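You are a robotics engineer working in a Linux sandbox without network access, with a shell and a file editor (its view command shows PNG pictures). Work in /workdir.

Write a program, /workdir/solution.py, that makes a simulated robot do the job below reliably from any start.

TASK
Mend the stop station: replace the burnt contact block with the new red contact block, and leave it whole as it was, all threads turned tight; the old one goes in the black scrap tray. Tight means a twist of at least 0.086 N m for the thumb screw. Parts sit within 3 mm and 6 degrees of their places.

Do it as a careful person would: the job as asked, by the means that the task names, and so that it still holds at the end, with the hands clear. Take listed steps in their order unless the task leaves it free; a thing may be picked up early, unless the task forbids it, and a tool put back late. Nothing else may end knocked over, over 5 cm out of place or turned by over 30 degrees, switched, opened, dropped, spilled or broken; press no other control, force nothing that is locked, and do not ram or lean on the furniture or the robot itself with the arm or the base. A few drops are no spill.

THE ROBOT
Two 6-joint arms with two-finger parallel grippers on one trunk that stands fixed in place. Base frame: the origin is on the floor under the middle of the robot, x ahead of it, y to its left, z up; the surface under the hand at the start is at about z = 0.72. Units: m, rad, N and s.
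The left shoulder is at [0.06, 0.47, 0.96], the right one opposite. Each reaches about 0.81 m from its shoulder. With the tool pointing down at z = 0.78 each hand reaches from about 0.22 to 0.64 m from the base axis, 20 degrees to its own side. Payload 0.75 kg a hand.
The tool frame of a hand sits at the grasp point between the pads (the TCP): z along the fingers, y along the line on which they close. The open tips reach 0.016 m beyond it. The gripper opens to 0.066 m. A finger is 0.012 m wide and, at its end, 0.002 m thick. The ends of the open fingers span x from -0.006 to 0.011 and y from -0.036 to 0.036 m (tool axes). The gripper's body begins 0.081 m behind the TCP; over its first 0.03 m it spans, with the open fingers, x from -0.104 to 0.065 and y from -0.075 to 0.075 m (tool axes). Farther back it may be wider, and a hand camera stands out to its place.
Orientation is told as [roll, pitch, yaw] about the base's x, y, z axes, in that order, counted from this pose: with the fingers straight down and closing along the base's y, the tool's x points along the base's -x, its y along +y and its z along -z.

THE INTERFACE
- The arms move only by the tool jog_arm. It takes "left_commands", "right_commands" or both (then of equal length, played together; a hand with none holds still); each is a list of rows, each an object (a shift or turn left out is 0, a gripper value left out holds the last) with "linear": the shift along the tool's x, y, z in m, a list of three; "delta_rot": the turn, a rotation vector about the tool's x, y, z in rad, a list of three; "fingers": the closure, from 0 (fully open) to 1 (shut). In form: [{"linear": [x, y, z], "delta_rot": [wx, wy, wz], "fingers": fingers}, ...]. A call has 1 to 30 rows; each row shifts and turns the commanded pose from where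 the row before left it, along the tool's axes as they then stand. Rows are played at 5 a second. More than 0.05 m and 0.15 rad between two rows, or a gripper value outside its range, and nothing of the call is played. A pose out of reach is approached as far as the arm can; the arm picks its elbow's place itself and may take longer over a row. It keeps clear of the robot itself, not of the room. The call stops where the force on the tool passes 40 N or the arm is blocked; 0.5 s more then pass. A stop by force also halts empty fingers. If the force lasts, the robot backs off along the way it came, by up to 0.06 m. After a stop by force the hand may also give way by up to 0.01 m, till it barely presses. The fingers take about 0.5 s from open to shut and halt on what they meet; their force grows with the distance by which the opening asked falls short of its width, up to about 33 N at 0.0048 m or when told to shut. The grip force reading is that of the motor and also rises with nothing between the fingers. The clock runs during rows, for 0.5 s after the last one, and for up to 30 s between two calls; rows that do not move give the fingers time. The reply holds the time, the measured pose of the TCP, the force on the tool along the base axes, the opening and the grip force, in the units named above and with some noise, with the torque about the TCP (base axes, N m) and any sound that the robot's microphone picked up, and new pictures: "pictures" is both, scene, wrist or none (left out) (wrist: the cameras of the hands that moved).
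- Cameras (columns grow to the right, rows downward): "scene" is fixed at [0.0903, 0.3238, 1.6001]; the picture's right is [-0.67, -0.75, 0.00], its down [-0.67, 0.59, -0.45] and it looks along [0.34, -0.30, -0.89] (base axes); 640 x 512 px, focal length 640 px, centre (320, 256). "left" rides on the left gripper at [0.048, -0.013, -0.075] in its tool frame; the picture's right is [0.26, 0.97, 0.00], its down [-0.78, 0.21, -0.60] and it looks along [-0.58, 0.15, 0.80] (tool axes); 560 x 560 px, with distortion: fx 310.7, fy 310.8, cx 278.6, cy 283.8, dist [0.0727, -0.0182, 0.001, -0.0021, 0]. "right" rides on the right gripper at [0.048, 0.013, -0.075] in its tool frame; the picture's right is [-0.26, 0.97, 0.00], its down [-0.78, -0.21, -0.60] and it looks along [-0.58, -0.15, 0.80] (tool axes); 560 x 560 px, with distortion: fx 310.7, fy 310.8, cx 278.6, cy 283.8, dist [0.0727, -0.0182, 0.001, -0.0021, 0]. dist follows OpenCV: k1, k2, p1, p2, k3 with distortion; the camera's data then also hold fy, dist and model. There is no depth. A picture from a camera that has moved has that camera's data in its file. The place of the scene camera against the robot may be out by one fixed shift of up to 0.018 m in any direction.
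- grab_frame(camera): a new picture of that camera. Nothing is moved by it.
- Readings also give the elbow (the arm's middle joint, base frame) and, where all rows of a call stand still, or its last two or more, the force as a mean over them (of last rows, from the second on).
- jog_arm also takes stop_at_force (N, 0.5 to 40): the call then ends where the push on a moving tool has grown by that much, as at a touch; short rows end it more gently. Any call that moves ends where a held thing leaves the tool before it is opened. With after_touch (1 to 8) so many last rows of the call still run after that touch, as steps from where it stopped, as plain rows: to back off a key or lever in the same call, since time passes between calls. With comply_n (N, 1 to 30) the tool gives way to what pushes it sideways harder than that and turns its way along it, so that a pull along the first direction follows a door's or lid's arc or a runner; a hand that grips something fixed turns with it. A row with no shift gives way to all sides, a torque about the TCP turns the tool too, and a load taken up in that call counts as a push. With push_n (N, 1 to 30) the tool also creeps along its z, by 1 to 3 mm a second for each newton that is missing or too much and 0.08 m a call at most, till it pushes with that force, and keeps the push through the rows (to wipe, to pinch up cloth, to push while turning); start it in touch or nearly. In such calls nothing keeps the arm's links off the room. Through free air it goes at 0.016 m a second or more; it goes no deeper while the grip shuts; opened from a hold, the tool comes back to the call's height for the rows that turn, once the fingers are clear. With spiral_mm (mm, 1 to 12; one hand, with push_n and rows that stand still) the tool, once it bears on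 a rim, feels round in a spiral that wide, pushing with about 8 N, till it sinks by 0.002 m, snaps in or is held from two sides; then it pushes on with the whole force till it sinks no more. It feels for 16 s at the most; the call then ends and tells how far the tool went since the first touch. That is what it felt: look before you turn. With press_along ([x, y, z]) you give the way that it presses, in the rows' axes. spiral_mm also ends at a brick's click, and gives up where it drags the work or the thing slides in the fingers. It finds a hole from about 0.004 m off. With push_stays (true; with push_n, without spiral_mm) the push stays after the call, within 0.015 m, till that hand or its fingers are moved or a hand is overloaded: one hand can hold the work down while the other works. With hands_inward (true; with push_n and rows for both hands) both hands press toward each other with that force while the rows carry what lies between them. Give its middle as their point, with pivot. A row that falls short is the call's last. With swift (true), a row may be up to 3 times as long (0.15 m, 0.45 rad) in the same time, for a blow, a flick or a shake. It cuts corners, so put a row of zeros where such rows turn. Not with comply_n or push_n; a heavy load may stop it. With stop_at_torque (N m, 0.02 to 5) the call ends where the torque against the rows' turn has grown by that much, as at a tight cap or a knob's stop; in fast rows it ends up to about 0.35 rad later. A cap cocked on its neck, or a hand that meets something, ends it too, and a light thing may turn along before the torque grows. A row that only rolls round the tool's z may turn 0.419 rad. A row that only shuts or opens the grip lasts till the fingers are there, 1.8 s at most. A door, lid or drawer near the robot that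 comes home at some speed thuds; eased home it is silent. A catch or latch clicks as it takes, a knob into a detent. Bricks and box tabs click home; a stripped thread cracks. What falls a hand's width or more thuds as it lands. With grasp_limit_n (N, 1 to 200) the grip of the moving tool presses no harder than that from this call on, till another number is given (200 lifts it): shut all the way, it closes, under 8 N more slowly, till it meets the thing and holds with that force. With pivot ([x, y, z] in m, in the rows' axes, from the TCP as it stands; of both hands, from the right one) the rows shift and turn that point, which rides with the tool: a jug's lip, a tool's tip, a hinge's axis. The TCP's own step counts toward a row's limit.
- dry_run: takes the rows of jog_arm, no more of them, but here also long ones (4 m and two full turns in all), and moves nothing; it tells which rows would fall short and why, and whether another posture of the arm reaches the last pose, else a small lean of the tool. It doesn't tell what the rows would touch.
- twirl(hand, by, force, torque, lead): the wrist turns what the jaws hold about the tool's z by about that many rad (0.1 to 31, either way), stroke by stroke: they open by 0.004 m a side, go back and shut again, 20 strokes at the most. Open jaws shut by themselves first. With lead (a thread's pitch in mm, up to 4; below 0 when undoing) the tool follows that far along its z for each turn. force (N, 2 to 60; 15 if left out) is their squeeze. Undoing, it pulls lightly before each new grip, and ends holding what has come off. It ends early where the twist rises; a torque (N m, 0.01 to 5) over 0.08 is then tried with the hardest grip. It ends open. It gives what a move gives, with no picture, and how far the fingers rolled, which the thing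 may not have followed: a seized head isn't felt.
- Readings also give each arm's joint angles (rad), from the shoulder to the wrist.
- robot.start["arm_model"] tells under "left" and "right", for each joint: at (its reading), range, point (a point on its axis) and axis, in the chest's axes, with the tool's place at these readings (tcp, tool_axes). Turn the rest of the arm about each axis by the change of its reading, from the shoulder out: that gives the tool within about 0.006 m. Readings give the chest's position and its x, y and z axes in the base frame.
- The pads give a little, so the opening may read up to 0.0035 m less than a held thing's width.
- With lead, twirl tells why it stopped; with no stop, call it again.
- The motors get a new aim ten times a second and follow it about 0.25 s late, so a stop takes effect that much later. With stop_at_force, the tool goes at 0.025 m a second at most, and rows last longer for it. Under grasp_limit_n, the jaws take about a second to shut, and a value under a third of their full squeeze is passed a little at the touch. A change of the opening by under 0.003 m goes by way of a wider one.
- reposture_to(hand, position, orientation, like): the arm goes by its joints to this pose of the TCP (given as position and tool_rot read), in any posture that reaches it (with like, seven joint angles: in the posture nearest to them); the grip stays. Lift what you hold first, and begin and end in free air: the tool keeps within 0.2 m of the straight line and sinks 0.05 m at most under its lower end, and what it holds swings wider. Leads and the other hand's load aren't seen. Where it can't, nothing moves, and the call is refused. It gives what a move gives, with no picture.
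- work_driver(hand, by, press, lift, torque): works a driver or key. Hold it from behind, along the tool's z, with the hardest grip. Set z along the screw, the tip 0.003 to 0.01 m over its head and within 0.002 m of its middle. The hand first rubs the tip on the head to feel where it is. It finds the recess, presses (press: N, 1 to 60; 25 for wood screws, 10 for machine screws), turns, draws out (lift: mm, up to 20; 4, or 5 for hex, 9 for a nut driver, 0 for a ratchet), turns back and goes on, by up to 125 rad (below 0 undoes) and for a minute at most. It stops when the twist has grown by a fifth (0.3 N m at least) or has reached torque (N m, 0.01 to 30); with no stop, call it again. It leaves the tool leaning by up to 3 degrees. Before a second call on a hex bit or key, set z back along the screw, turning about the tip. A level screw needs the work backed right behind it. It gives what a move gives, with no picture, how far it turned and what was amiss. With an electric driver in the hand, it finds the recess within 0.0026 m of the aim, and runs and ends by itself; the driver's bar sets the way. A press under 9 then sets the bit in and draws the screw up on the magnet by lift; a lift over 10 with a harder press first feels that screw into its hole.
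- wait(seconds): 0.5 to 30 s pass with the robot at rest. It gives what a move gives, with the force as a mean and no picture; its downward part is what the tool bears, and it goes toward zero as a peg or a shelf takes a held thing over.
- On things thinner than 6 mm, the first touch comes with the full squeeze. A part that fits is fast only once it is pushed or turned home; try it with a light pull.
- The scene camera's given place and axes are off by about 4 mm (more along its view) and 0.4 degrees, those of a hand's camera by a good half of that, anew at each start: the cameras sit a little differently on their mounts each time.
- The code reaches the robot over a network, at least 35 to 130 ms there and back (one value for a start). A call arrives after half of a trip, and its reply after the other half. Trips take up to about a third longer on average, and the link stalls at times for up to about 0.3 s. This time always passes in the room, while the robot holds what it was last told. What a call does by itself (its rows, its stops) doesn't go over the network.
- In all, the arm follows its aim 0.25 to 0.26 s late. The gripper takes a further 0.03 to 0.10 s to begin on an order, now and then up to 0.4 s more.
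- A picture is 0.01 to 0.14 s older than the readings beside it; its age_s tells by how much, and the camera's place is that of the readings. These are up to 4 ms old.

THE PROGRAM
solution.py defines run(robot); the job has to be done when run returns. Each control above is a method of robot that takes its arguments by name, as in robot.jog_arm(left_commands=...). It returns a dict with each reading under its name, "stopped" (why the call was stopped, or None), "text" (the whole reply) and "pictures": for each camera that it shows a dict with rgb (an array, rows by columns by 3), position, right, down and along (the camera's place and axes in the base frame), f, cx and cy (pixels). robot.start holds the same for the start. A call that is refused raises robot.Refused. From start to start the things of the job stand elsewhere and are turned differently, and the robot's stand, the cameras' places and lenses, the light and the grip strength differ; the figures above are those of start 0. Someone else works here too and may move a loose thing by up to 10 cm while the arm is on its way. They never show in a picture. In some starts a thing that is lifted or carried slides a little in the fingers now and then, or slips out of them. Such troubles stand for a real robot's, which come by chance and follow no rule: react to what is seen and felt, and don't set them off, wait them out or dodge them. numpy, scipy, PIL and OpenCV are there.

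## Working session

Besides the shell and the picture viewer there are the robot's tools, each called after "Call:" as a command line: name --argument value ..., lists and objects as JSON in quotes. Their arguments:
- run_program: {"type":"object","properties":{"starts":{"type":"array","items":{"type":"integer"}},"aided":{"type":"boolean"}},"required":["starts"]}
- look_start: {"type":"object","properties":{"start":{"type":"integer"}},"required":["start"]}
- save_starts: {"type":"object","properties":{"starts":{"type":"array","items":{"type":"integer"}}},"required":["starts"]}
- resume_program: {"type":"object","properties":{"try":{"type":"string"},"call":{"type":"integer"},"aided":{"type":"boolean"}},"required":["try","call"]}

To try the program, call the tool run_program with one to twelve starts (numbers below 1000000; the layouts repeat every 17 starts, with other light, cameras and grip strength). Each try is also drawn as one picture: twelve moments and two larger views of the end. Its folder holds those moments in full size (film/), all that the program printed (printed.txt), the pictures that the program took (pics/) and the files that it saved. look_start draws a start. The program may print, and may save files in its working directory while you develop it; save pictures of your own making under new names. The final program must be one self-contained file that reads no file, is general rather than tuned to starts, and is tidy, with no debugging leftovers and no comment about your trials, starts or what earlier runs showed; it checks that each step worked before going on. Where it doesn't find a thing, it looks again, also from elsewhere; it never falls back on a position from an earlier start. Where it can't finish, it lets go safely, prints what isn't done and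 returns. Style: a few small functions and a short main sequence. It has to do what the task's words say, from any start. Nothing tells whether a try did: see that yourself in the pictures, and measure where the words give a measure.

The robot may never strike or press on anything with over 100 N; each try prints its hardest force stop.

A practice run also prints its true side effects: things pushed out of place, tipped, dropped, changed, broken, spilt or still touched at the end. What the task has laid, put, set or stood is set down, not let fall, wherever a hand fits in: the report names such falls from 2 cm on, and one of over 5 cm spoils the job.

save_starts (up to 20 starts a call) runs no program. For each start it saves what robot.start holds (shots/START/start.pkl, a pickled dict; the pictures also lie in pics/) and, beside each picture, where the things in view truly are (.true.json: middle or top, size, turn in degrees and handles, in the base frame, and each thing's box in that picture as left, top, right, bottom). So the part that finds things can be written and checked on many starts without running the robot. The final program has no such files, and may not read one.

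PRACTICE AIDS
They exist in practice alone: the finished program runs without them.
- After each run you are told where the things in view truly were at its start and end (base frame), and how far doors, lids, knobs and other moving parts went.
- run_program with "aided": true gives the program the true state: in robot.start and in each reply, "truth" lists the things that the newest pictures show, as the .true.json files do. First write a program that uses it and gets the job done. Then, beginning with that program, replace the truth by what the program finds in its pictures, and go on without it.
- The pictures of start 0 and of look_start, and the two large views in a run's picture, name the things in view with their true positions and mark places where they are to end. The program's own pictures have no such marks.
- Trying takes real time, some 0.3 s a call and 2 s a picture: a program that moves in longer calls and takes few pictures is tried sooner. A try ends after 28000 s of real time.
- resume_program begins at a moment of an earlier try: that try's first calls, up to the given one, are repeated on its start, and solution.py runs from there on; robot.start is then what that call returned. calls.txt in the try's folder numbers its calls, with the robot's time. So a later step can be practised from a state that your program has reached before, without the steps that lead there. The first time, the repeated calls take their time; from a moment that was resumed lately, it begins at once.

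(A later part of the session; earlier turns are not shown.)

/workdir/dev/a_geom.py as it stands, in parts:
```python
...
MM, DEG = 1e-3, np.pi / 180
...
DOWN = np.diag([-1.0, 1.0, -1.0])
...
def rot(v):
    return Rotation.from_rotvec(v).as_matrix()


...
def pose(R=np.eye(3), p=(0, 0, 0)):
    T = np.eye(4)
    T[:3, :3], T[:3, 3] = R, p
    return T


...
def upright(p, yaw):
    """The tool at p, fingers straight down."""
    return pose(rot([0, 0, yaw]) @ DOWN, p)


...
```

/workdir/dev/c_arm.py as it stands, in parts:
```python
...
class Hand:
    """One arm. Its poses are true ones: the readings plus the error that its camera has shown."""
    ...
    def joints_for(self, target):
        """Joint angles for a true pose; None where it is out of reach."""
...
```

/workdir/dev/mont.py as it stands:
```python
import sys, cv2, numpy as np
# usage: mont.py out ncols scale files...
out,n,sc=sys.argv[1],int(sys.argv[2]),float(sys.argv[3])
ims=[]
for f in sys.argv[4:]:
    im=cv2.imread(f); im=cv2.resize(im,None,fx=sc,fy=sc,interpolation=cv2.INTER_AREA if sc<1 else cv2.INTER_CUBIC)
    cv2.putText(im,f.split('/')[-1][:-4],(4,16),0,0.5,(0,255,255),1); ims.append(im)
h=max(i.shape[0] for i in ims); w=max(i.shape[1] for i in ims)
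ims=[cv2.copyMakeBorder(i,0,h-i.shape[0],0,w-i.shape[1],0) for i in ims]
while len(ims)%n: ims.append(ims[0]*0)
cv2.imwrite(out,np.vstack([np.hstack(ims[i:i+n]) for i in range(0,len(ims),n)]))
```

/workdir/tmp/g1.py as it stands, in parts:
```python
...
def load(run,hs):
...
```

```bash
cd /workdir && cat tmp/reach2.py; python tmp/reach2.py; cat tmp/s1.py; cat dev/geo.py; ls -l --time-style=full-iso runs/023_start0/solution.py runs/023_start0/calls.txt runs/023_start0/pics | head -8
```

```text
exec(open('dev/geo.py').read())
import json,glob
class Rb: pass
for s in range(17):
    st=pickle.load(open(f'shots/{s}/start.pkl','rb')); T={}
    for f in glob.glob(f'shots/{s}/pics/*.true.json'):
        j=json.load(open(f)); j=j if isinstance(j,list) else j.get('things',j)
        for t in j: T[t['name']]=t
    c=lambda n:(T[n].get('centre') or T[n].get('top') or T[n].get('middle')) if n in T else [np.nan]*3
    S=on_table(*c('stop station lid')[:2],T['stop station lid']['yaw']*DEG); Ls,Rs=np.array([.06,.47]),np.array([.06,-.47])
    d=lambda p,sh:np.linalg.norm(np.array(p)[:2]-sh)*1e3; P=lambda x,y:apply(S,[x*MM,y*MM,0])
    az=np.degrees(wrap(np.arctan2(*(Rs-P(50,0)[:2])[::-1])-yaw_of(S)))
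    print('%2d st (%.3f %.3f) %4.0f | R blue %3.0f az %4.0f | L burnt %3.0f green %3.0f | +screws L %3.0f %3.0f R %3.0f %3.0f | blk (%.2f %.2f) L %3.0f R %3.0f | tray (%.2f %.2f) L %3.0f R %3.0f | stand (%.2f %.3f)'%(s,*S[:2,3],np.degrees(yaw_of(S)),d(P(50,0),Rs),az,d(P(-67,0),Ls),d(P(0,0),Ls),d(P(95,-26),Ls),d(P(95,26),Ls),d(P(95,-26),Rs),d(P(95,26),Rs),*c('red contact block')[:2],d(c('red contact block'),Ls),d(c('red contact block'),Rs),*c('black scrap tray')[:2],d(c('black scrap tray'),Ls),d(c('black scrap tray'),Rs),*c('screw stand')[:2]))
 0 st (0.368 0.179) -113 | R blue 668 az   -3 | L burnt 405 green 424 | +screws L 443 488 R 623 625 | blk (0.36 -0.01) L 563 R 553 | tray (0.46 -0.04) L 648 R 587 | stand (0.42 0.345)
 1 st (0.353 0.066)  -73 | R blue 577 az  -49 | L burnt 436 green 499 | +screws L 583 597 R 528 570 | blk (0.46 0.07) L 570 R 669 | tray (0.41 -0.15) L 711 R 475 | stand (0.42 0.245)
 2 st (0.375 0.035) -125 | R blue 545 az    3 | L burnt 519 green 537 | +screws L 552 598 R 503 499 | blk (0.32 -0.14) L 665 R 421 | tray (0.44 -0.16) L 738 R 486 | stand (0.42 0.195)
 3 st (0.461 0.122)  -63 | R blue 692 az  -65 | L burnt 470 green 531 | +screws L 612 629 R 650 698 | blk (0.33 0.21) L 378 R 730 | tray (0.50 -0.07) L 692 R 596 | stand (0.47 0.295)
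 4 st (0.344 -0.028) -138 | R blue 477 az   17 | L burnt 563 green 573 | +screws L 577 625 R 443 427 | blk (0.41 0.12) L 494 R 681 | tray (0.34 -0.20) L 723 R 395 | stand (0.37 0.195)
 5 st (0.329 0.140)  -91 | R blue 621 az  -25 | L burnt 377 green 426 | +screws L 488 517 R 569 592 | blk (0.26 0.08) L 437 R 589 | tray (0.45 0.03) L 593 R 633 | stand (0.42 0.395)
 6 st (0.455 0.205) -127 | R blue 732 az    7 | L burnt 484 green 476 | +screws L 454 506 R 692 685 | blk (0.38 0.06) L 520 R 624 | tray (0.52 0.03) L 634 R 675 | stand (0.47 0.395)
 7 st (0.321 0.148)  -87 | R blue 626 az  -28 | L burnt 362 green 414 | +screws L 482 508 R 574 600 | blk (0.30 -0.07) L 592 R 466 | tray (0.45 0.10) L 537 R 697 | stand (0.42 0.345)
 8 st (0.462 0.109) -109 | R blue 657 az  -17 | L burnt 518 green 540 | +screws L 562 606 R 606 623 | blk (0.35 -0.08) L 623 R 481 | tray (0.46 -0.09) L 686 R 558 | stand (0.47 0.295)
 9 st (0.335 -0.006)  -93 | R blue 496 az  -30 | L burnt 495 green 550 | +screws L 620 644 R 444 472 | blk (0.42 -0.09) L 661 R 524 | tray (0.43 -0.19) L 752 R 465 | stand (0.37 0.195)
10 st (0.396 0.001)  -71 | R blue 551 az  -59 | L burnt 513 green 577 | +screws L 663 675 R 506 552 | blk (0.26 -0.22) L 719 R 319 | tray (0.41 -0.19) L 747 R 443 | stand (0.37 0.195)
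11 st (0.410 0.068) -101 | R blue 596 az  -24 | L burnt 495 green 533 | +screws L 578 615 R 544 567 | blk (0.39 -0.10) L 655 R 496 | tray (0.48 -0.12) L 728 R 544 | stand (0.47 0.245)
12 st (0.391 0.129) -107 | R blue 636 az  -13 | L burnt 447 green 475 | +screws L 507 548 R 586 598 | blk (0.36 -0.04) L 590 R 526 | tray (0.46 -0.10) L 700 R 543 | stand (0.42 0.295)
13 st (0.386 0.115)  -93 | R blue 625 az  -28 | L burnt 438 green 482 | +screws L 537 569 R 573 599 | blk (0.47 0.15) L 517 R 747 | tray (0.51 -0.03) L 671 R 634 | stand (0.47 0.345)
14 st (0.364 0.067)  -91 | R blue 574 az  -31 | L burnt 454 green 505 | +screws L 569 597 R 522 550 | blk (0.49 0.20) L 510 R 796 | tray (0.49 -0.05) L 672 R 601 | stand (0.47 0.295)
15 st (0.387 0.127) -108 | R blue 632 az  -12 | L burnt 446 green 474 | +screws L 505 547 R 583 594 | blk (0.35 0.32) L 327 R 844 | tray (0.53 0.04) L 638 R 693 | stand (0.47 0.345)
16 st (0.406 0.032)  -97 | R blue 566 az  -30 | L burnt 513 green 558 | +screws L 613 645 R 514 542 | blk (0.32 -0.10) L 622 R 456 | tray (0.41 -0.18) L 741 R 448 | stand (0.42 0.195)
exec(open('dev/geo.py').read())
import json,glob,time
TRAY=[('dark',box(50,37.5,0,24))]
def truths(s):
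    T={}
    for f in glob.glob(f'shots/{s}/pics/*.true.json'):
        j=json.load(open(f)); j=j if isinstance(j,list) else j.get('things',j)
        for t in j: T[t['name']]=t
    return T
if __name__=='__main__':
  for s in range(17):
    v=View(pickle.load(open(f'shots/{s}/start.pkl','rb'))['pictures']['scene']); T=truths(s); line='%2d'%s
    for name,shape,turns,per in(('stop station lid',LID,np.arange(36)*10*DEG,360),('red contact block',block('red'),np.arange(12)*15*DEG,180)):
        t0=time.time(); P,sc=search(v,shape,on_table(.42,.06,0),.33,turns); t1=time.time(); Q,_,sh=fit(v,shape,P,np.r_[8*MM,8*MM,0,0,0,8*DEG],np.r_[0,0,8*MM,0,0,0],8)
        t=T[name]; c=t.get('centre') or t.get('top'); line+=' | %.1fs score %.2f share %.2f d %5.1f %5.1f yaw %5.1f'%(t1-t0,sc,sh,*(Q[:2,3]-c[:2])*1e3,wrap(np.degrees(yaw_of(Q))-t['yaw'],per))
    print(line)
import pickle,sys
for f in('a_geom','b_vis','c_arm'): exec(open(f'/workdir/dev/{f}.py').read())
np.set_printoptions(precision=4, suppress=True, linewidth=220)
def views(run,side=None):
    """All hand views of a run, with the mount and error of the moment."""
    out=[]
    for i,l in enumerate(pickle.load(open(f'/workdir/runs/{run}/log.pkl','rb'))):
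        r=l['reply']; s=l['side']
        if l['mount'] is None or s not in r.get('pictures',{}) or (side and s!=side): continue
        v=View(r['pictures'][s]); read=pose(Rotation.from_euler('xyz',r[s+'_tool_rot']).as_matrix()@DOWN,r[s+'_position'])
        v.read=read; v.carrier=nudged(read,l['error']); v.mount=l['mount']; v.gap=r[s+'_finger_gap']; v.fingers=finger_bodies(v.gap); v.reply=r; v.side=s; v.t=r['t']; out.append(v)
    return out
def draw(v,shape,place,sc=2,im=None):
    if im is None: im=cv2.resize(v.rgb[...,::-1].astype(np.uint8),None,fx=sc,fy=sc,interpolation=cv2.INTER_CUBIC)
    for c,p,px,n in outline(v,shape,inv(v.camera)@place):
        for q in px: cv2.circle(im,tuple(np.round((q+.5)*sc-.5).astype(int)),1,(255,0,255),-1)
    return im
def refine(V,places,make,g,names,fixed=(),rounds=6,reach=5,minshare=.5,g_sd=3):
    """Joint fit of shape parameters g (mm) over views; each view has a free pose."""
    g=np.array(g,float); g0=g.copy()
    for rnd in range(rounds):
        H=np.eye(len(g))/g_sd**2; b=H@(g-g0); shapes=[make(g)]+[make(g+1e-3*e) for e in np.eye(len(g))]; used=0
        for k in fixed: H[names.index(k),names.index(k)]+=1e8
        for i,v in enumerate(V):
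            places[i],_,v.share=fit(v,shapes[0],places[i],np.r_[[4*MM]*3,[2*DEG]*3],np.zeros(6),reach)
            if v.share<minshare: continue
            used+=1; tc=inv(v.camera)@places[i]; R=[];JG=[];JX=[]
            allp=[np.vstack([p for _,p in s]) for s in shapes]
            for c,p,px,n in outline(v,shapes[0],tc):
                tg,ok=v.edges(c,px,n,3)
                # express each outline point through the two nearest hull corners
                def off(j):
                    q=shapes[0][j][1]; o,_=hull(apply(tc,q)); d=q[np.roll(o,-1)]-q[o]; t=np.clip(((p[0]-q[o])*d).sum(1)/((d*d).sum(1)+1e-15),0,1); return np.linalg.norm(p[0]-q[o]-t[:,None]*d,axis=1).min()
                part=min((j for j,(cc,q) in enumerate(shapes[0]) if cc==c),key=off)
                q=shapes[0][part][1]; order,_=hull(apply(tc,q)); A,B=order,np.roll(order,-1); d=q[B]-q[A]
                t=np.clip(np.einsum('ijk,jk->ij',p[:,None]-q[A],d)/((d*d).sum(1)+1e-15),0,1); e=np.linalg.norm(p[:,None]-q[A]-t[...,None]*d,axis=2).argmin(1); t=t[np.arange(len(p)),e][:,None]
                f=lambda s,x:((v.pixels(apply(tc@pose(rot(x[3:]),x[:3]),s[part][1][A[e]]*(1-t)+s[part][1][B[e]]*t))-tg)*n).sum(1)[ok]
                z=np.zeros(6); r=f(shapes[0],z); R.append(r); JG.append(np.array([(f(s,z)-r)/1e-3 for s in shapes[1:]]).T); JX.append(np.array([(f(shapes[0],1e-6*x)-r)/1e-6 for x in np.eye(6)]).T)
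            r,Jg,Jx=np.concatenate(R),np.vstack(JG),np.vstack(JX); w=1/(1+(r/.7)**2); v.med=np.median(abs(r))
            A=Jx.T@(Jx*w[:,None])+np.eye(6)*100; B=Jg.T@(Jx*w[:,None]); H+=Jg.T@(Jg*w[:,None])-B@np.linalg.solve(A,B.T); b+=Jg.T@(w*r)-B@np.linalg.solve(A,Jx.T@(w*r))
        g=g-np.linalg.solve(H,b)
    print(used,'views',dict(zip(names,np.round(g,2).tolist()))); print('   sd',np.round(np.sqrt(np.diag(np.linalg.inv(H))),2)); print('   shares',np.round([v.share for v in V],2))
    return g
def tile(ims,n,out):
    h=max(i.shape[0] for i in ims); w=max(i.shape[1] for i in ims); ims=[cv2.copyMakeBorder(i,0,h-i.shape[0],0,w-i.shape[1],0) for i in ims]
    while len(ims)%n: ims.append(ims[0]*0)
    cv2.imwrite(out,np.vstack([np.hstack(ims[i:i+n]) for i in range(0,len(ims),n)]))
def triangulate(obs):
    """obs: (view, place, pixel) -> point in the place's frame, mm."""
    A=np.zeros((3,3)); b=np.zeros(3); L=[]
    for v,T,px in obs:
        eye=v.camera[:3,3]; d=v.at_height([px],eye[2]-1)[0]-eye; e=apply(inv(T),eye); d=T[:3,:3].T@d/np.linalg.norm(d); P=np.eye(3)-np.outer(d,d); A+=P; b+=P@e; L.append((P,e))
    x=np.linalg.solve(A,b); return np.round(x*1e3,2),np.round([np.linalg.norm(P@(x-e))*1e3 for P,e in L],2)
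-rw-r--r-- 1 agent agent 15260 1970-01-01 00:00:00.000000000 +0000 runs/023_start0/calls.txt
-rw-r--r-- 1 agent agent 25853 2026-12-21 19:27:22.201894211 +0000 runs/023_start0/solution.py

runs/023_start0/pics:
total 13688
-rw-r--r-- 1 agent agent    278 1970-01-01 00:00:00.000000000 +0000 654_left.json
-rw-r--r-- 1 agent agent 355159 1970-01-01 00:00:00.000000000 +0000 654_left.png
-rw-r--r-- 1 agent agent    276 1970-01-01 00:00:00.000000000 +0000 655_left.json
```

```bash
cd /workdir && python dev/mont.py tmp/m.png 4 0.62 $(for i in 0 1 2 3 4 5 6 7 8 9 10 11; do ls shots/$i/pics/*scene.png; done)
```

```text
(no output)
```

View /workdir/tmp/m.png

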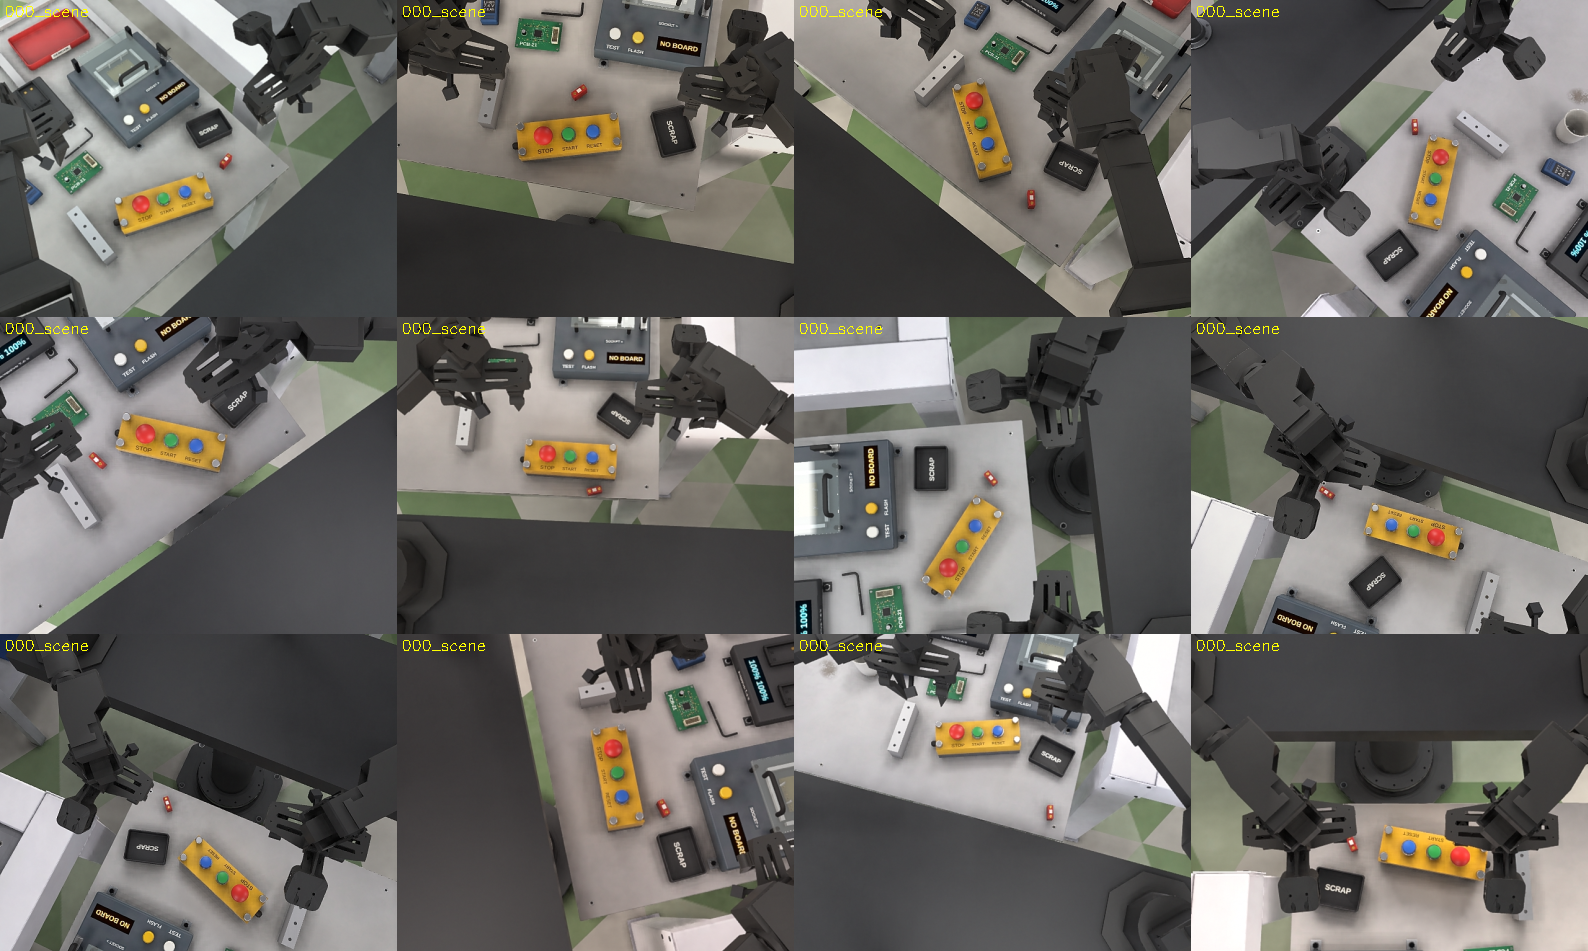

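```bash
cd /workdir && for i in 7 8 10 11 13; do echo "## e$i"; cat dev/e$i.py; done; cut -c1-220 runs/014_start0/printed.txt | head -50
```

```text
## e7
def run(robot):
  try:
    print(robot.start.keys())
    L,R=resume(robot,'009_start0')
    S=on_table(.363,.181,-114*DEG)
    R.move(upright([0.3,-0.2,1.0],0))
    at=lambda x,y,z,a=0: upright(apply(S,np.array([x,y,z])*MM),yaw_of(S)+a)
    P=lambda z: upright([.31,.45,TABLE+z*MM],np.pi/2)
    L.move(P(170)); L.settle(P(75),2*MM); show(L,'over'); 
    for z in (65,58,53):
        L.move(P(z),step=.005); show(L,'down'); L.view(); truth(L.reply,['lid','thumb'])
    L.fingers(.045); L.move(P(150)); L.view(); truth(L.reply,['lid','thumb']); L.fingers(OPEN)
    for x,y,z,a in [(0,0,150,1.57),(0,0,110,1.57),(0,0,80,1.57),(0,-50,80,1.57),(0,-80,60,1.57),(0,-80,90,1.57),(-80,-20,90,1.57),(80,-20,90,1.57),(80,0,90,3.14),(130,0,80,3.14),(0,0,90,3.14),(-70,0,90,0)]:
        L.move(at(x,y,z,a)); L.view()
    L.move(at(0,0,150,1.57),pictures='both'); truth(L.reply,['plate','base'])
  finally: dump()
## e8
def run(robot):
  try:
    L,R=resume(robot,'011_start0')
    S=on_table(.363,.181,-114*DEG)
    at=lambda x,y,z,a=0: upright(apply(S,np.array([x,y,z])*MM),yaw_of(S)+a)
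    A=np.pi/2
    L.settle(at(0,3,80,A),1.5*MM); S=look(L,PLATE,S)
    L.settle(at(0,3,68,A)); S=look(L,PLATE,S)
    L.settle(at(0,3,56,A),step=.005); L.relax(); S=look(L,PLATE,S); show(L,'at',S)
    L.jog([{'fingers':1}],grasp_limit_n=15); show(L,'shut',S); L.view(); truth(L.reply,['plate','base'])
    for z in (60,66,80,120):
        L.move(at(0,3,z,A),step=.005 if z<100 else .02); show(L,'up',S); L.view(); truth(L.reply,['plate','base'])
    P=lambda z: upright([.23,.40,TABLE+z*MM],-np.pi/2+A)
    P=lambda z: upright([.255,.17,TABLE+z*MM],-114*DEG+A)
    L.move(P(120)); L.settle(P(40),2*MM); 
    for z in (30,25,22):
        L.move(P(z),step=.005); show(L,'down'); L.view(); truth(L.reply,['plate'])
    L.fingers(OPEN); L.move(P(120)); L.view(); truth(L.reply,['plate'])
    for x,y,z,a in [(0,0,150,1.57),(0,0,110,1.57),(0,0,70,1.57),(-50,0,70,1.57),(-50,0,55,1.57),(-50,-30,55,1.57),(-50,-60,55,1.57),(-50,30,70,1.57),(50,0,70,1.57),(80,0,70,3.14),(0,0,70,3.14),(-50,0,70,3.14),(-50,0,70,0),(-90,0,70,0),(0,0,70,0)]:
        L.move(at(x,y,z,a)); L.view()
    L.move(at(0,0,150,1.57),pictures='both'); print([t for t in L.reply['truth'] if 'block' in t['name'] or 'base' in t['name']])
  finally: dump()
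## e10
def run(robot):
  try:
    L,R=resume(robot,'012_start0')
    S=on_table(.363,.181,-114*DEG)
    at=lambda x,y,z,a=0: upright(apply(S,np.array([x,y,z])*MM),yaw_of(S)+a)
    A=np.pi/2; SH=BASE+block('red',-33,4)+seat('red',-33)+seat('red',-67)+[(None,box(7,17,4,34,-67))]
    L.settle(at(-67,3,80,A),1.5*MM); S=look(L,SH,S); L.fingers(.023)
    L.settle(at(-67,3,56,A)); S=look(L,SH,S)
    L.settle(at(-67,3,33,A),step=.005); L.relax(); S=look(L,SH,S); show(L,'at',S)
    Q=S
    rp=lambda x,z,lean=45: tip_at(leaning(R,apply(Q,np.array([x,0,z])*MM),lean*DEG))
    R.move(rp(160,150,20)); Q=look(R,SH,Q,8*MM,3*DEG,30); R.settle(rp(110,90,35),2*MM); Q=look(R,SH,Q); R.fingers(0)
    R.settle(rp(60,50),2*MM); Q=look(R,SH,Q); R.settle(rp(50,39)); Q=look(R,SH,Q); show(R,'R',Q); print(np.round(difference(Q,S)*1e3,1))
    for x in (30,10,-10,-30): dry(R,rp(x,39))
    for z in (35,32,29,26):
        R.move(rp(50,z),step=.003); R.view(); print('tip',np.round(apply(inv(Q)@R.pose,[.0075,0,.0164])*1e3,1),R.force); truth(R.reply,['base'])
    L.jog([{'fingers':1}],grasp_limit_n=200,pictures='scene'); show(L,'shut',S)
    for z in (35,37,39,41,43,45,48,51,55):
        L.move(at(-67,3,z,A),step=.002); show(L,'up',S); L.view(); truth(L.reply,['burnt','base']); print('      R',L.reply['right_ft_force'],L.reply['right_position'])
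  finally: dump()
## e11
def run(robot):
  try:
    L,R=resume(robot,'014_start0')
    S=on_table(.360,.181,-113*DEG)
    at=lambda x,y,z,a=0: upright(apply(S,np.array([x,y,z])*MM),yaw_of(S)+a)
    A=np.pi/2; SH=BASE+block('red',-33,4)+seat('red',-33)+seat('red',-67)
    R.move(raised(R.pose,.05)); R.move(upright([.25,-.25,1.02],0))
    L.move(at(-67,3,100,A)); L.view()
    tr=lambda z: leaning(L,np.array([.452,-.03,TABLE+z*MM]),20*DEG)
    L.move(tr(100)); L.settle(tr(60),2*MM); L.view(); L.move(tr(42),step=.007); show(L,'tray'); 
    down=(L.pose[:3,:3].T@[0,0,-1]).tolist()
    L.jog([{'linear':[0,0,0]}]*8,push_n=2,press_along=down,pictures='wrist'); show(L,'pushed'); truth(L.reply,['burnt'])
    L.fingers(.035); L.move(tr(100)); L.view(); truth(L.reply,['burnt','tray'])
    B=on_table(.361,-.006,-170*DEG); BL=block('red')
    bt=lambda z: upright(apply(B,np.array([0,3,z])*MM),yaw_of(B)+A)
    L.settle(bt(80),2*MM); B=look(L,BL,B,5*MM,5*DEG); L.settle(bt(50)); B=look(L,BL,B,2*MM,2*DEG)
    L.settle(bt(29),step=.007); L.relax(); B=look(L,BL,B,2*MM,2*DEG); show(L,'at',B); G=inv(L.pose)@B
    L.jog([{'fingers':1}],grasp_limit_n=200); show(L,'shut',B); G=held(L,BL,G)
    L.move(bt(100)); G=held(L,BL,G); truth(L.reply,['red contact'])
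    tgt=lambda z: S@pose(p=[-.067,0,z*MM])@inv(G)
    L.move(tgt(70)); L.settle(tgt(50),2*MM); S=look(L,SH,S); G=held(L,BL,G)
    L.settle(tgt(28),step=.007); S=look(L,SH,S); L.settle(tgt(14),.5*MM,step=.005); S=look(L,SH,S); G=held(L,BL,G)
    L.settle(tgt(13),.4*MM,step=.005); S=look(L,SH,S); print('block in seat frame',np.round(difference(inv(S)@L.pose@G,pose(p=[-.067,0,.004]))*[1e3,1e3,1e3,57.3,57.3,57.3],2)); truth(L.reply,['red contact','base'])
  finally: dump()
## e13
def run(robot):
  try:
    L,R=resume(robot,'015_start0')
    S=on_table(.3575,.175,-112*DEG)
    SH=BASE+block('red',-33,4)+seat('red',-33)+seat('red',-67); BL=block('red')
    S=look(L,SH,S,reach=24); v=L.view(); P,sc=search(v,BL,L.pose@inv(upright([0,.003,.029],np.pi/2)),10*MM,[0],MM); G=held(L,BL,inv(L.pose)@P,8); G=held(L,BL,G,8)
    off=lambda: difference(inv(S)@L.pose@G,pose(p=[-.067,0,.011]))*[1e3,1e3,1e3,57.3,57.3,57.3]
    tgt=lambda z,x=0,y=0: S@pose(p=[-.067+x*MM,y*MM,.011+z*MM])@inv(G)
    rng=np.random.default_rng(0)
    def both():
        nonlocal S,G
        v=L.view(); T,x,s2=fit(v,BL,L.pose@G,np.r_[[2*MM]*3,[3*DEG]*3],np.zeros(6),10); G=inv(L.pose)@T
        v.fingers.append(apply(G,BL[0][1]))
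        T,x,s=fit(v,SH,S,np.r_[3*MM,3*MM,0,0,0,DEG],L.doubt,10); S=T; L.error=difference(nudged(L.pose,x),L.read)
        assert min(s,s2)>.55,(s,s2)
        return '%.2f %.2f'%(s,s2)
    for k in range(10):
        L.move(tgt(30,*rng.uniform(-5,5,2))); L.settle(tgt(12),1.5*MM); both(); t0=L.reply['t']
        L.settle(tgt(4),.5*MM,step=.004); both(); o=[off()]
        for z in (2.5,1,-.5,-2,-2.5,-2.5):
            L.move(tgt(z),step=.001); o.append(off())
            if o[-1][2]<-1.7: break
        s=both(); print(k,'%.0fs'%(L.reply['t']-t0),' '.join(str(np.round(x[:3],1)) for x in o),'seen',np.round(off(),1),s,L.force,extra(L.reply))
        L.move(tgt(6),step=.002)
        if extra(L.reply): print(extra(L.reply))
  finally: dump()
   look share 0.82 moved [-0.4  0.3] 0.21 err -0.5 [ 1.89 -0.78 -0.28]
   look share 0.72 moved [ 0.3 -0. ] 0.06 err -0.7 [ 1.66 -0.67 -0.29]
   look share 0.86 moved [0.1 0.3] -0.04 err -1.0 [ 1.83 -0.73 -0.28]
at t 585.6 p [-66.    2.6  32.9] tilt [-0.3 -0.2] yaw 89.9 F [-2.4  1.9 -0.8] Tz -0.03 gap 22.9  
   look share 0.68 moved [ 3.4 -8.2] 1.84 err 1.4 [ 1.62 -3.04  1.19]
   look share 0.71 moved [ 6.5 -2. ] -0.54 err 2.2 [ 1.71 -2.4   1.45]
   look share 0.78 moved [ 5.8 -1.5] -0.46 err 3.0 [ 1.99 -1.73  1.61]
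   look share 0.79 moved [-0.2  0.2] -0.02 err 3.1 [ 2.02 -1.78  1.61]
R t 605.4 p [56.8 -0.1 56.4] tilt [-40.3   2.5] yaw 176.1 F [ 2.6  6.5 -7.6] Tz 0.08 gap 0.0  
[ 15.5 -11.6   0.    0.    0.   14.3]
dry every row is in reach
dry every row is in reach
dry every row is in reach
dry right hand would fall short: row 1 (row 1: joint 2 at its end (1 is at the shoulder); short by 0.01 m and 0.0 rad; no clear posture reaches the last pose from here; it does with the tool turned by [0.471, -0.244, 0.0
tip [47.8  0.8 42.5] [ -5.8 -11.3   3.6]
      stop station base [0.366, 0.189, 0.741] -114.0 tilt 0
tip [48.6  0.4 35.6] [ -6.9 -11.9   4.9]
      stop station base [0.366, 0.189, 0.741] -114.0 tilt 0
tip [46.7  0.9 35.6] [ 0.  -1.2  8.4]
      stop station base [0.366, 0.189, 0.741] -114.0 tilt 0
tip [45.2 -0.5 34.4] [ 0.1 -1.7  7.7]
      stop station base [0.366, 0.189, 0.741] -114.0 tilt 0
shut t 616.0 p [-65.9   3.7  33.4] tilt [-0.2 -0.2] yaw 89.9 F [-0.4  0.6 -0.3] Tz -0.03 gap 12.6  
up t 617.2 p [-65.9   3.8  33.4] tilt [-0.1 -0.2] yaw 89.9 F [ 7.6 -5.6 -6.3] Tz -0.07 gap 12.6  
      stop station base [0.366, 0.188, 0.741] -114.0 tilt 0
      burnt contact block [0.389, 0.241, 0.739] -114.0 tilt 0
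      R [-2.5, -6.9, 8.8] [0.3575, 0.1222, 0.7673]
up t 619.4 p [-65.2  -0.4  33.5] tilt [ 0.2 -0.4] yaw 90.9 F [ 11.3 -10.5 -12.9] Tz 0.18 gap 12.6  
      stop station base [0.362, 0.189, 0.741] -112.0 tilt 0
      burnt contact block [0.384, 0.243, 0.739] -112.0 tilt 0
      R [-3.5, -5.3, 8.4] [0.3559, 0.1232, 0.7667]
up t 621.8 p [-65.1  -1.3  36.7] tilt [-0.1 -0.6] yaw 89.3 F [ 1.1 -3.8 -9.6] Tz 0.15 gap 12.6  ['heard: pop']
      stop station base [0.362, 0.189, 0.741] -112.0 tilt 0
      burnt contact block [0.385, 0.244, 0.744] -114.0 tilt 0
      R [-1.6, -4.5, 8.4] [0.356, 0.1232, 0.7666]
up t 623.8 p [-67.8   1.7  40.8] tilt [ 0.  -0.1] yaw 89.9 F [ 0.6 -0.7 -5.6] Tz 0.03 gap 12.6  
      stop station base [0.363, 0.189, 0.741] -113.0 tilt 0
      burnt contact block [0.391, 0.245, 0.747] -113.0 tilt 1
      R [-1.4, -3.4, 8.3] [0.3561, 0.1232, 0.7665]
up t 625.8 p [-67.9   4.9  43.4] tilt [0.  0.5] yaw 90.1 F [-1.4  1.2 -7.7] Tz 0.08 gap 12.6  
      stop station base [0.363, 0.189, 0.741] -113.0 tilt 0
      burnt contact block [0.392, 0.242, 0.749] -113.0 tilt 1
      R [-1.6, -3.8, 8.5] [0.3561, 0.1233, 0.7665]
up t 627.9 p [-66.7   2.8  44.7] tilt [ 0.2 -0.2] yaw 90.2 F [ 1.5 -1.6 -6.5] Tz -0.07 gap 12.6  
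      stop station base [0.363, 0.189, 0.741] -113.0 tilt 0
      burnt contact block [0.389, 0.243, 0.75] -113.0 tilt 0
      R [-1.9, -2.3, 9.3] [0.3561, 0.1233, 0.7665]
up t 629.9 p [-67.    3.3  49.3] tilt [ 0.2 -0.1] yaw 90.1 F [ 5.2 -3.4 -7. ] Tz 0.05 gap 12.6  
      stop station base [0.363, 0.189, 0.741] -113.0 tilt 0
      burnt contact block [0.39, 0.243, 0.755] -113.0 tilt 0
```

```bash
cd /workdir && python - <<'E'
exec(open('dev/geo.py').read())
L=pickle.load(open('runs/018_start0/log.pkl','rb'))
for l in L:
    if 'heard' in l['reply']['text']: print({k:v for k,v in l['reply'].items() if 'hear' in k or 'sound' in k}); break
class Rb: pass
rb=Rb(); rb.start=pickle.load(open('shots/0/start.pkl','rb'))
h=Hand(rb,'left'); print(h.limits.T)
for z in (.745,.775,.80,.83,.85,.9,.95,.97,1.0,1.05):
    out=[]
    for lean in (-20,0,10,20,25,30,45):
        rs=[r for r in np.arange(.1,.8,.005) if h.joints_for(pose(rot([0,0,-.5])@rot([0,-lean*DEG,0])@DOWN,[*(h.shoulder[:2]+r*np.array([np.cos(-.5),np.sin(-.5)])),z])) is not None]
        out.append('%d: %.3f-%.3f'%(lean,rs[0],rs[-1]) if rs else '-')
    print(z,' | '.join(out))
import time; t=time.time(); [h.joints_for(upright([.4,.2,.8],0)) for _ in range(50)]; print((time.time()-t)/50)
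for s in range(17):
    st=pickle.load(open(f'shots/{s}/start.pkl','rb')); print(s,st['left_position'],st['right_position'],st['chest position'])
E
```

```text
{'heard': 'snap'}
[[-3.0543 -1.8151  0.0349 -3.0543 -1.8326 -3.0543]
 [ 3.0543  1.2217  3.1067  3.0543  2.1991  3.0543]]
0.745 -20: 0.100-0.520 | 0: 0.170-0.590 | 10: 0.205-0.625 | 20: 0.235-0.655 | 25: 0.250-0.670 | 30: 0.265-0.680 | 45: 0.295-0.710
0.775 -20: 0.100-0.525 | 0: 0.170-0.595 | 10: 0.205-0.630 | 20: 0.240-0.660 | 25: 0.255-0.675 | 30: 0.270-0.690 | 45: 0.305-0.725
0.8 -20: 0.100-0.530 | 0: 0.165-0.600 | 10: 0.200-0.635 | 20: 0.235-0.665 | 25: 0.255-0.680 | 30: 0.270-0.695 | 45: 0.310-0.730
0.83 -20: 0.100-0.530 | 0: 0.155-0.595 | 10: 0.190-0.630 | 20: 0.230-0.665 | 25: 0.245-0.685 | 30: 0.265-0.700 | 45: 0.310-0.735
0.85 -20: 0.100-0.530 | 0: 0.145-0.595 | 10: 0.180-0.630 | 20: 0.220-0.665 | 25: 0.240-0.680 | 30: 0.260-0.700 | 45: 0.310-0.740
0.9 -20: 0.100-0.520 | 0: 0.100-0.585 | 10: 0.135-0.620 | 20: 0.180-0.655 | 25: 0.205-0.675 | 30: 0.225-0.690 | 45: 0.290-0.735
0.95 -20: 0.100-0.505 | 0: 0.100-0.570 | 10: 0.100-0.605 | 20: 0.100-0.645 | 25: 0.100-0.660 | 30: 0.145-0.680 | 45: 0.250-0.730
0.97 -20: 0.100-0.500 | 0: 0.100-0.565 | 10: 0.100-0.600 | 20: 0.100-0.635 | 25: 0.100-0.655 | 30: 0.100-0.675 | 45: 0.215-0.725
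1.0 -20: 0.100-0.480 | 0: 0.100-0.550 | 10: 0.100-0.590 | 20: 0.100-0.625 | 25: 0.100-0.645 | 30: 0.100-0.660 | 45: 0.100-0.715
1.05 -20: 0.100-0.445 | 0: 0.100-0.525 | 10: 0.100-0.565 | 20: 0.100-0.600 | 25: 0.100-0.620 | 30: 0.100-0.640 | 45: 0.100-0.695
0.0017658615112304688
0 [0.4711, 0.3443, 1.0022] [0.2861, -0.0364, 1.0405] [0.0, -0.0002, 0.9602]
1 [0.3606, 0.2104, 1.0129] [0.3803, -0.1703, 0.9789] [-0.0001, -0.0, 0.96]
2 [0.3299, 0.1244, 1.0417] [0.3807, -0.1675, 0.9835] [-0.0001, 0.0001, 0.9601]
3 [0.3761, 0.2425, 1.0295] [0.3406, -0.0905, 1.0075] [0.0001, 0.0001, 0.9601]
4 [0.386, 0.1569, 0.9605] [0.322, -0.1445, 1.0256] [-0.0, 0.0002, 0.9599]
5 [0.3376, 0.2463, 1.0595] [0.3472, -0.058, 0.9821] [-0.0001, 0.0001, 0.9601]
6 [0.3172, 0.3127, 1.011] [0.2881, 0.005, 1.0338] [0.0, 0.0001, 0.9599]
7 [0.4415, 0.3409, 1.0179] [0.2882, -0.0166, 1.0639] [0.0001, -0.0001, 0.9602]
8 [0.366, 0.2, 1.0065] [0.3932, -0.1362, 0.9639] [0.0, 0.0001, 0.96]
9 [0.3443, 0.0742, 0.9784] [0.4715, -0.2883, 0.9571] [0.0, 0.0001, 0.9601]
10 [0.3441, 0.0747, 1.0284] [0.3695, -0.193, 1.0021] [-0.0001, -0.0, 0.9599]
11 [0.3931, 0.1371, 0.9632] [0.3911, -0.1425, 0.9705] [0.0001, -0.0, 0.9599]
12 [0.4127, 0.2422, 1.0061] [0.3395, -0.0932, 1.0004] [-0.0, -0.0001, 0.9599]
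13 [0.3904, 0.3248, 1.0118] [0.3418, -0.0853, 0.9963] [-0.0, 0.0, 0.9599]
14 [0.4247, 0.2168, 0.9757] [0.3468, -0.066, 1.0107] [-0.0001, -0.0001, 0.9601]
15 [0.345, 0.3112, 0.9905] [0.3511, -0.0265, 0.999] [-0.0001, -0.0001, 0.9598]
16 [0.3843, 0.1615, 0.9865] [0.3778, -0.1766, 1.0073] [-0.0, -0.0002, 0.9601]
```

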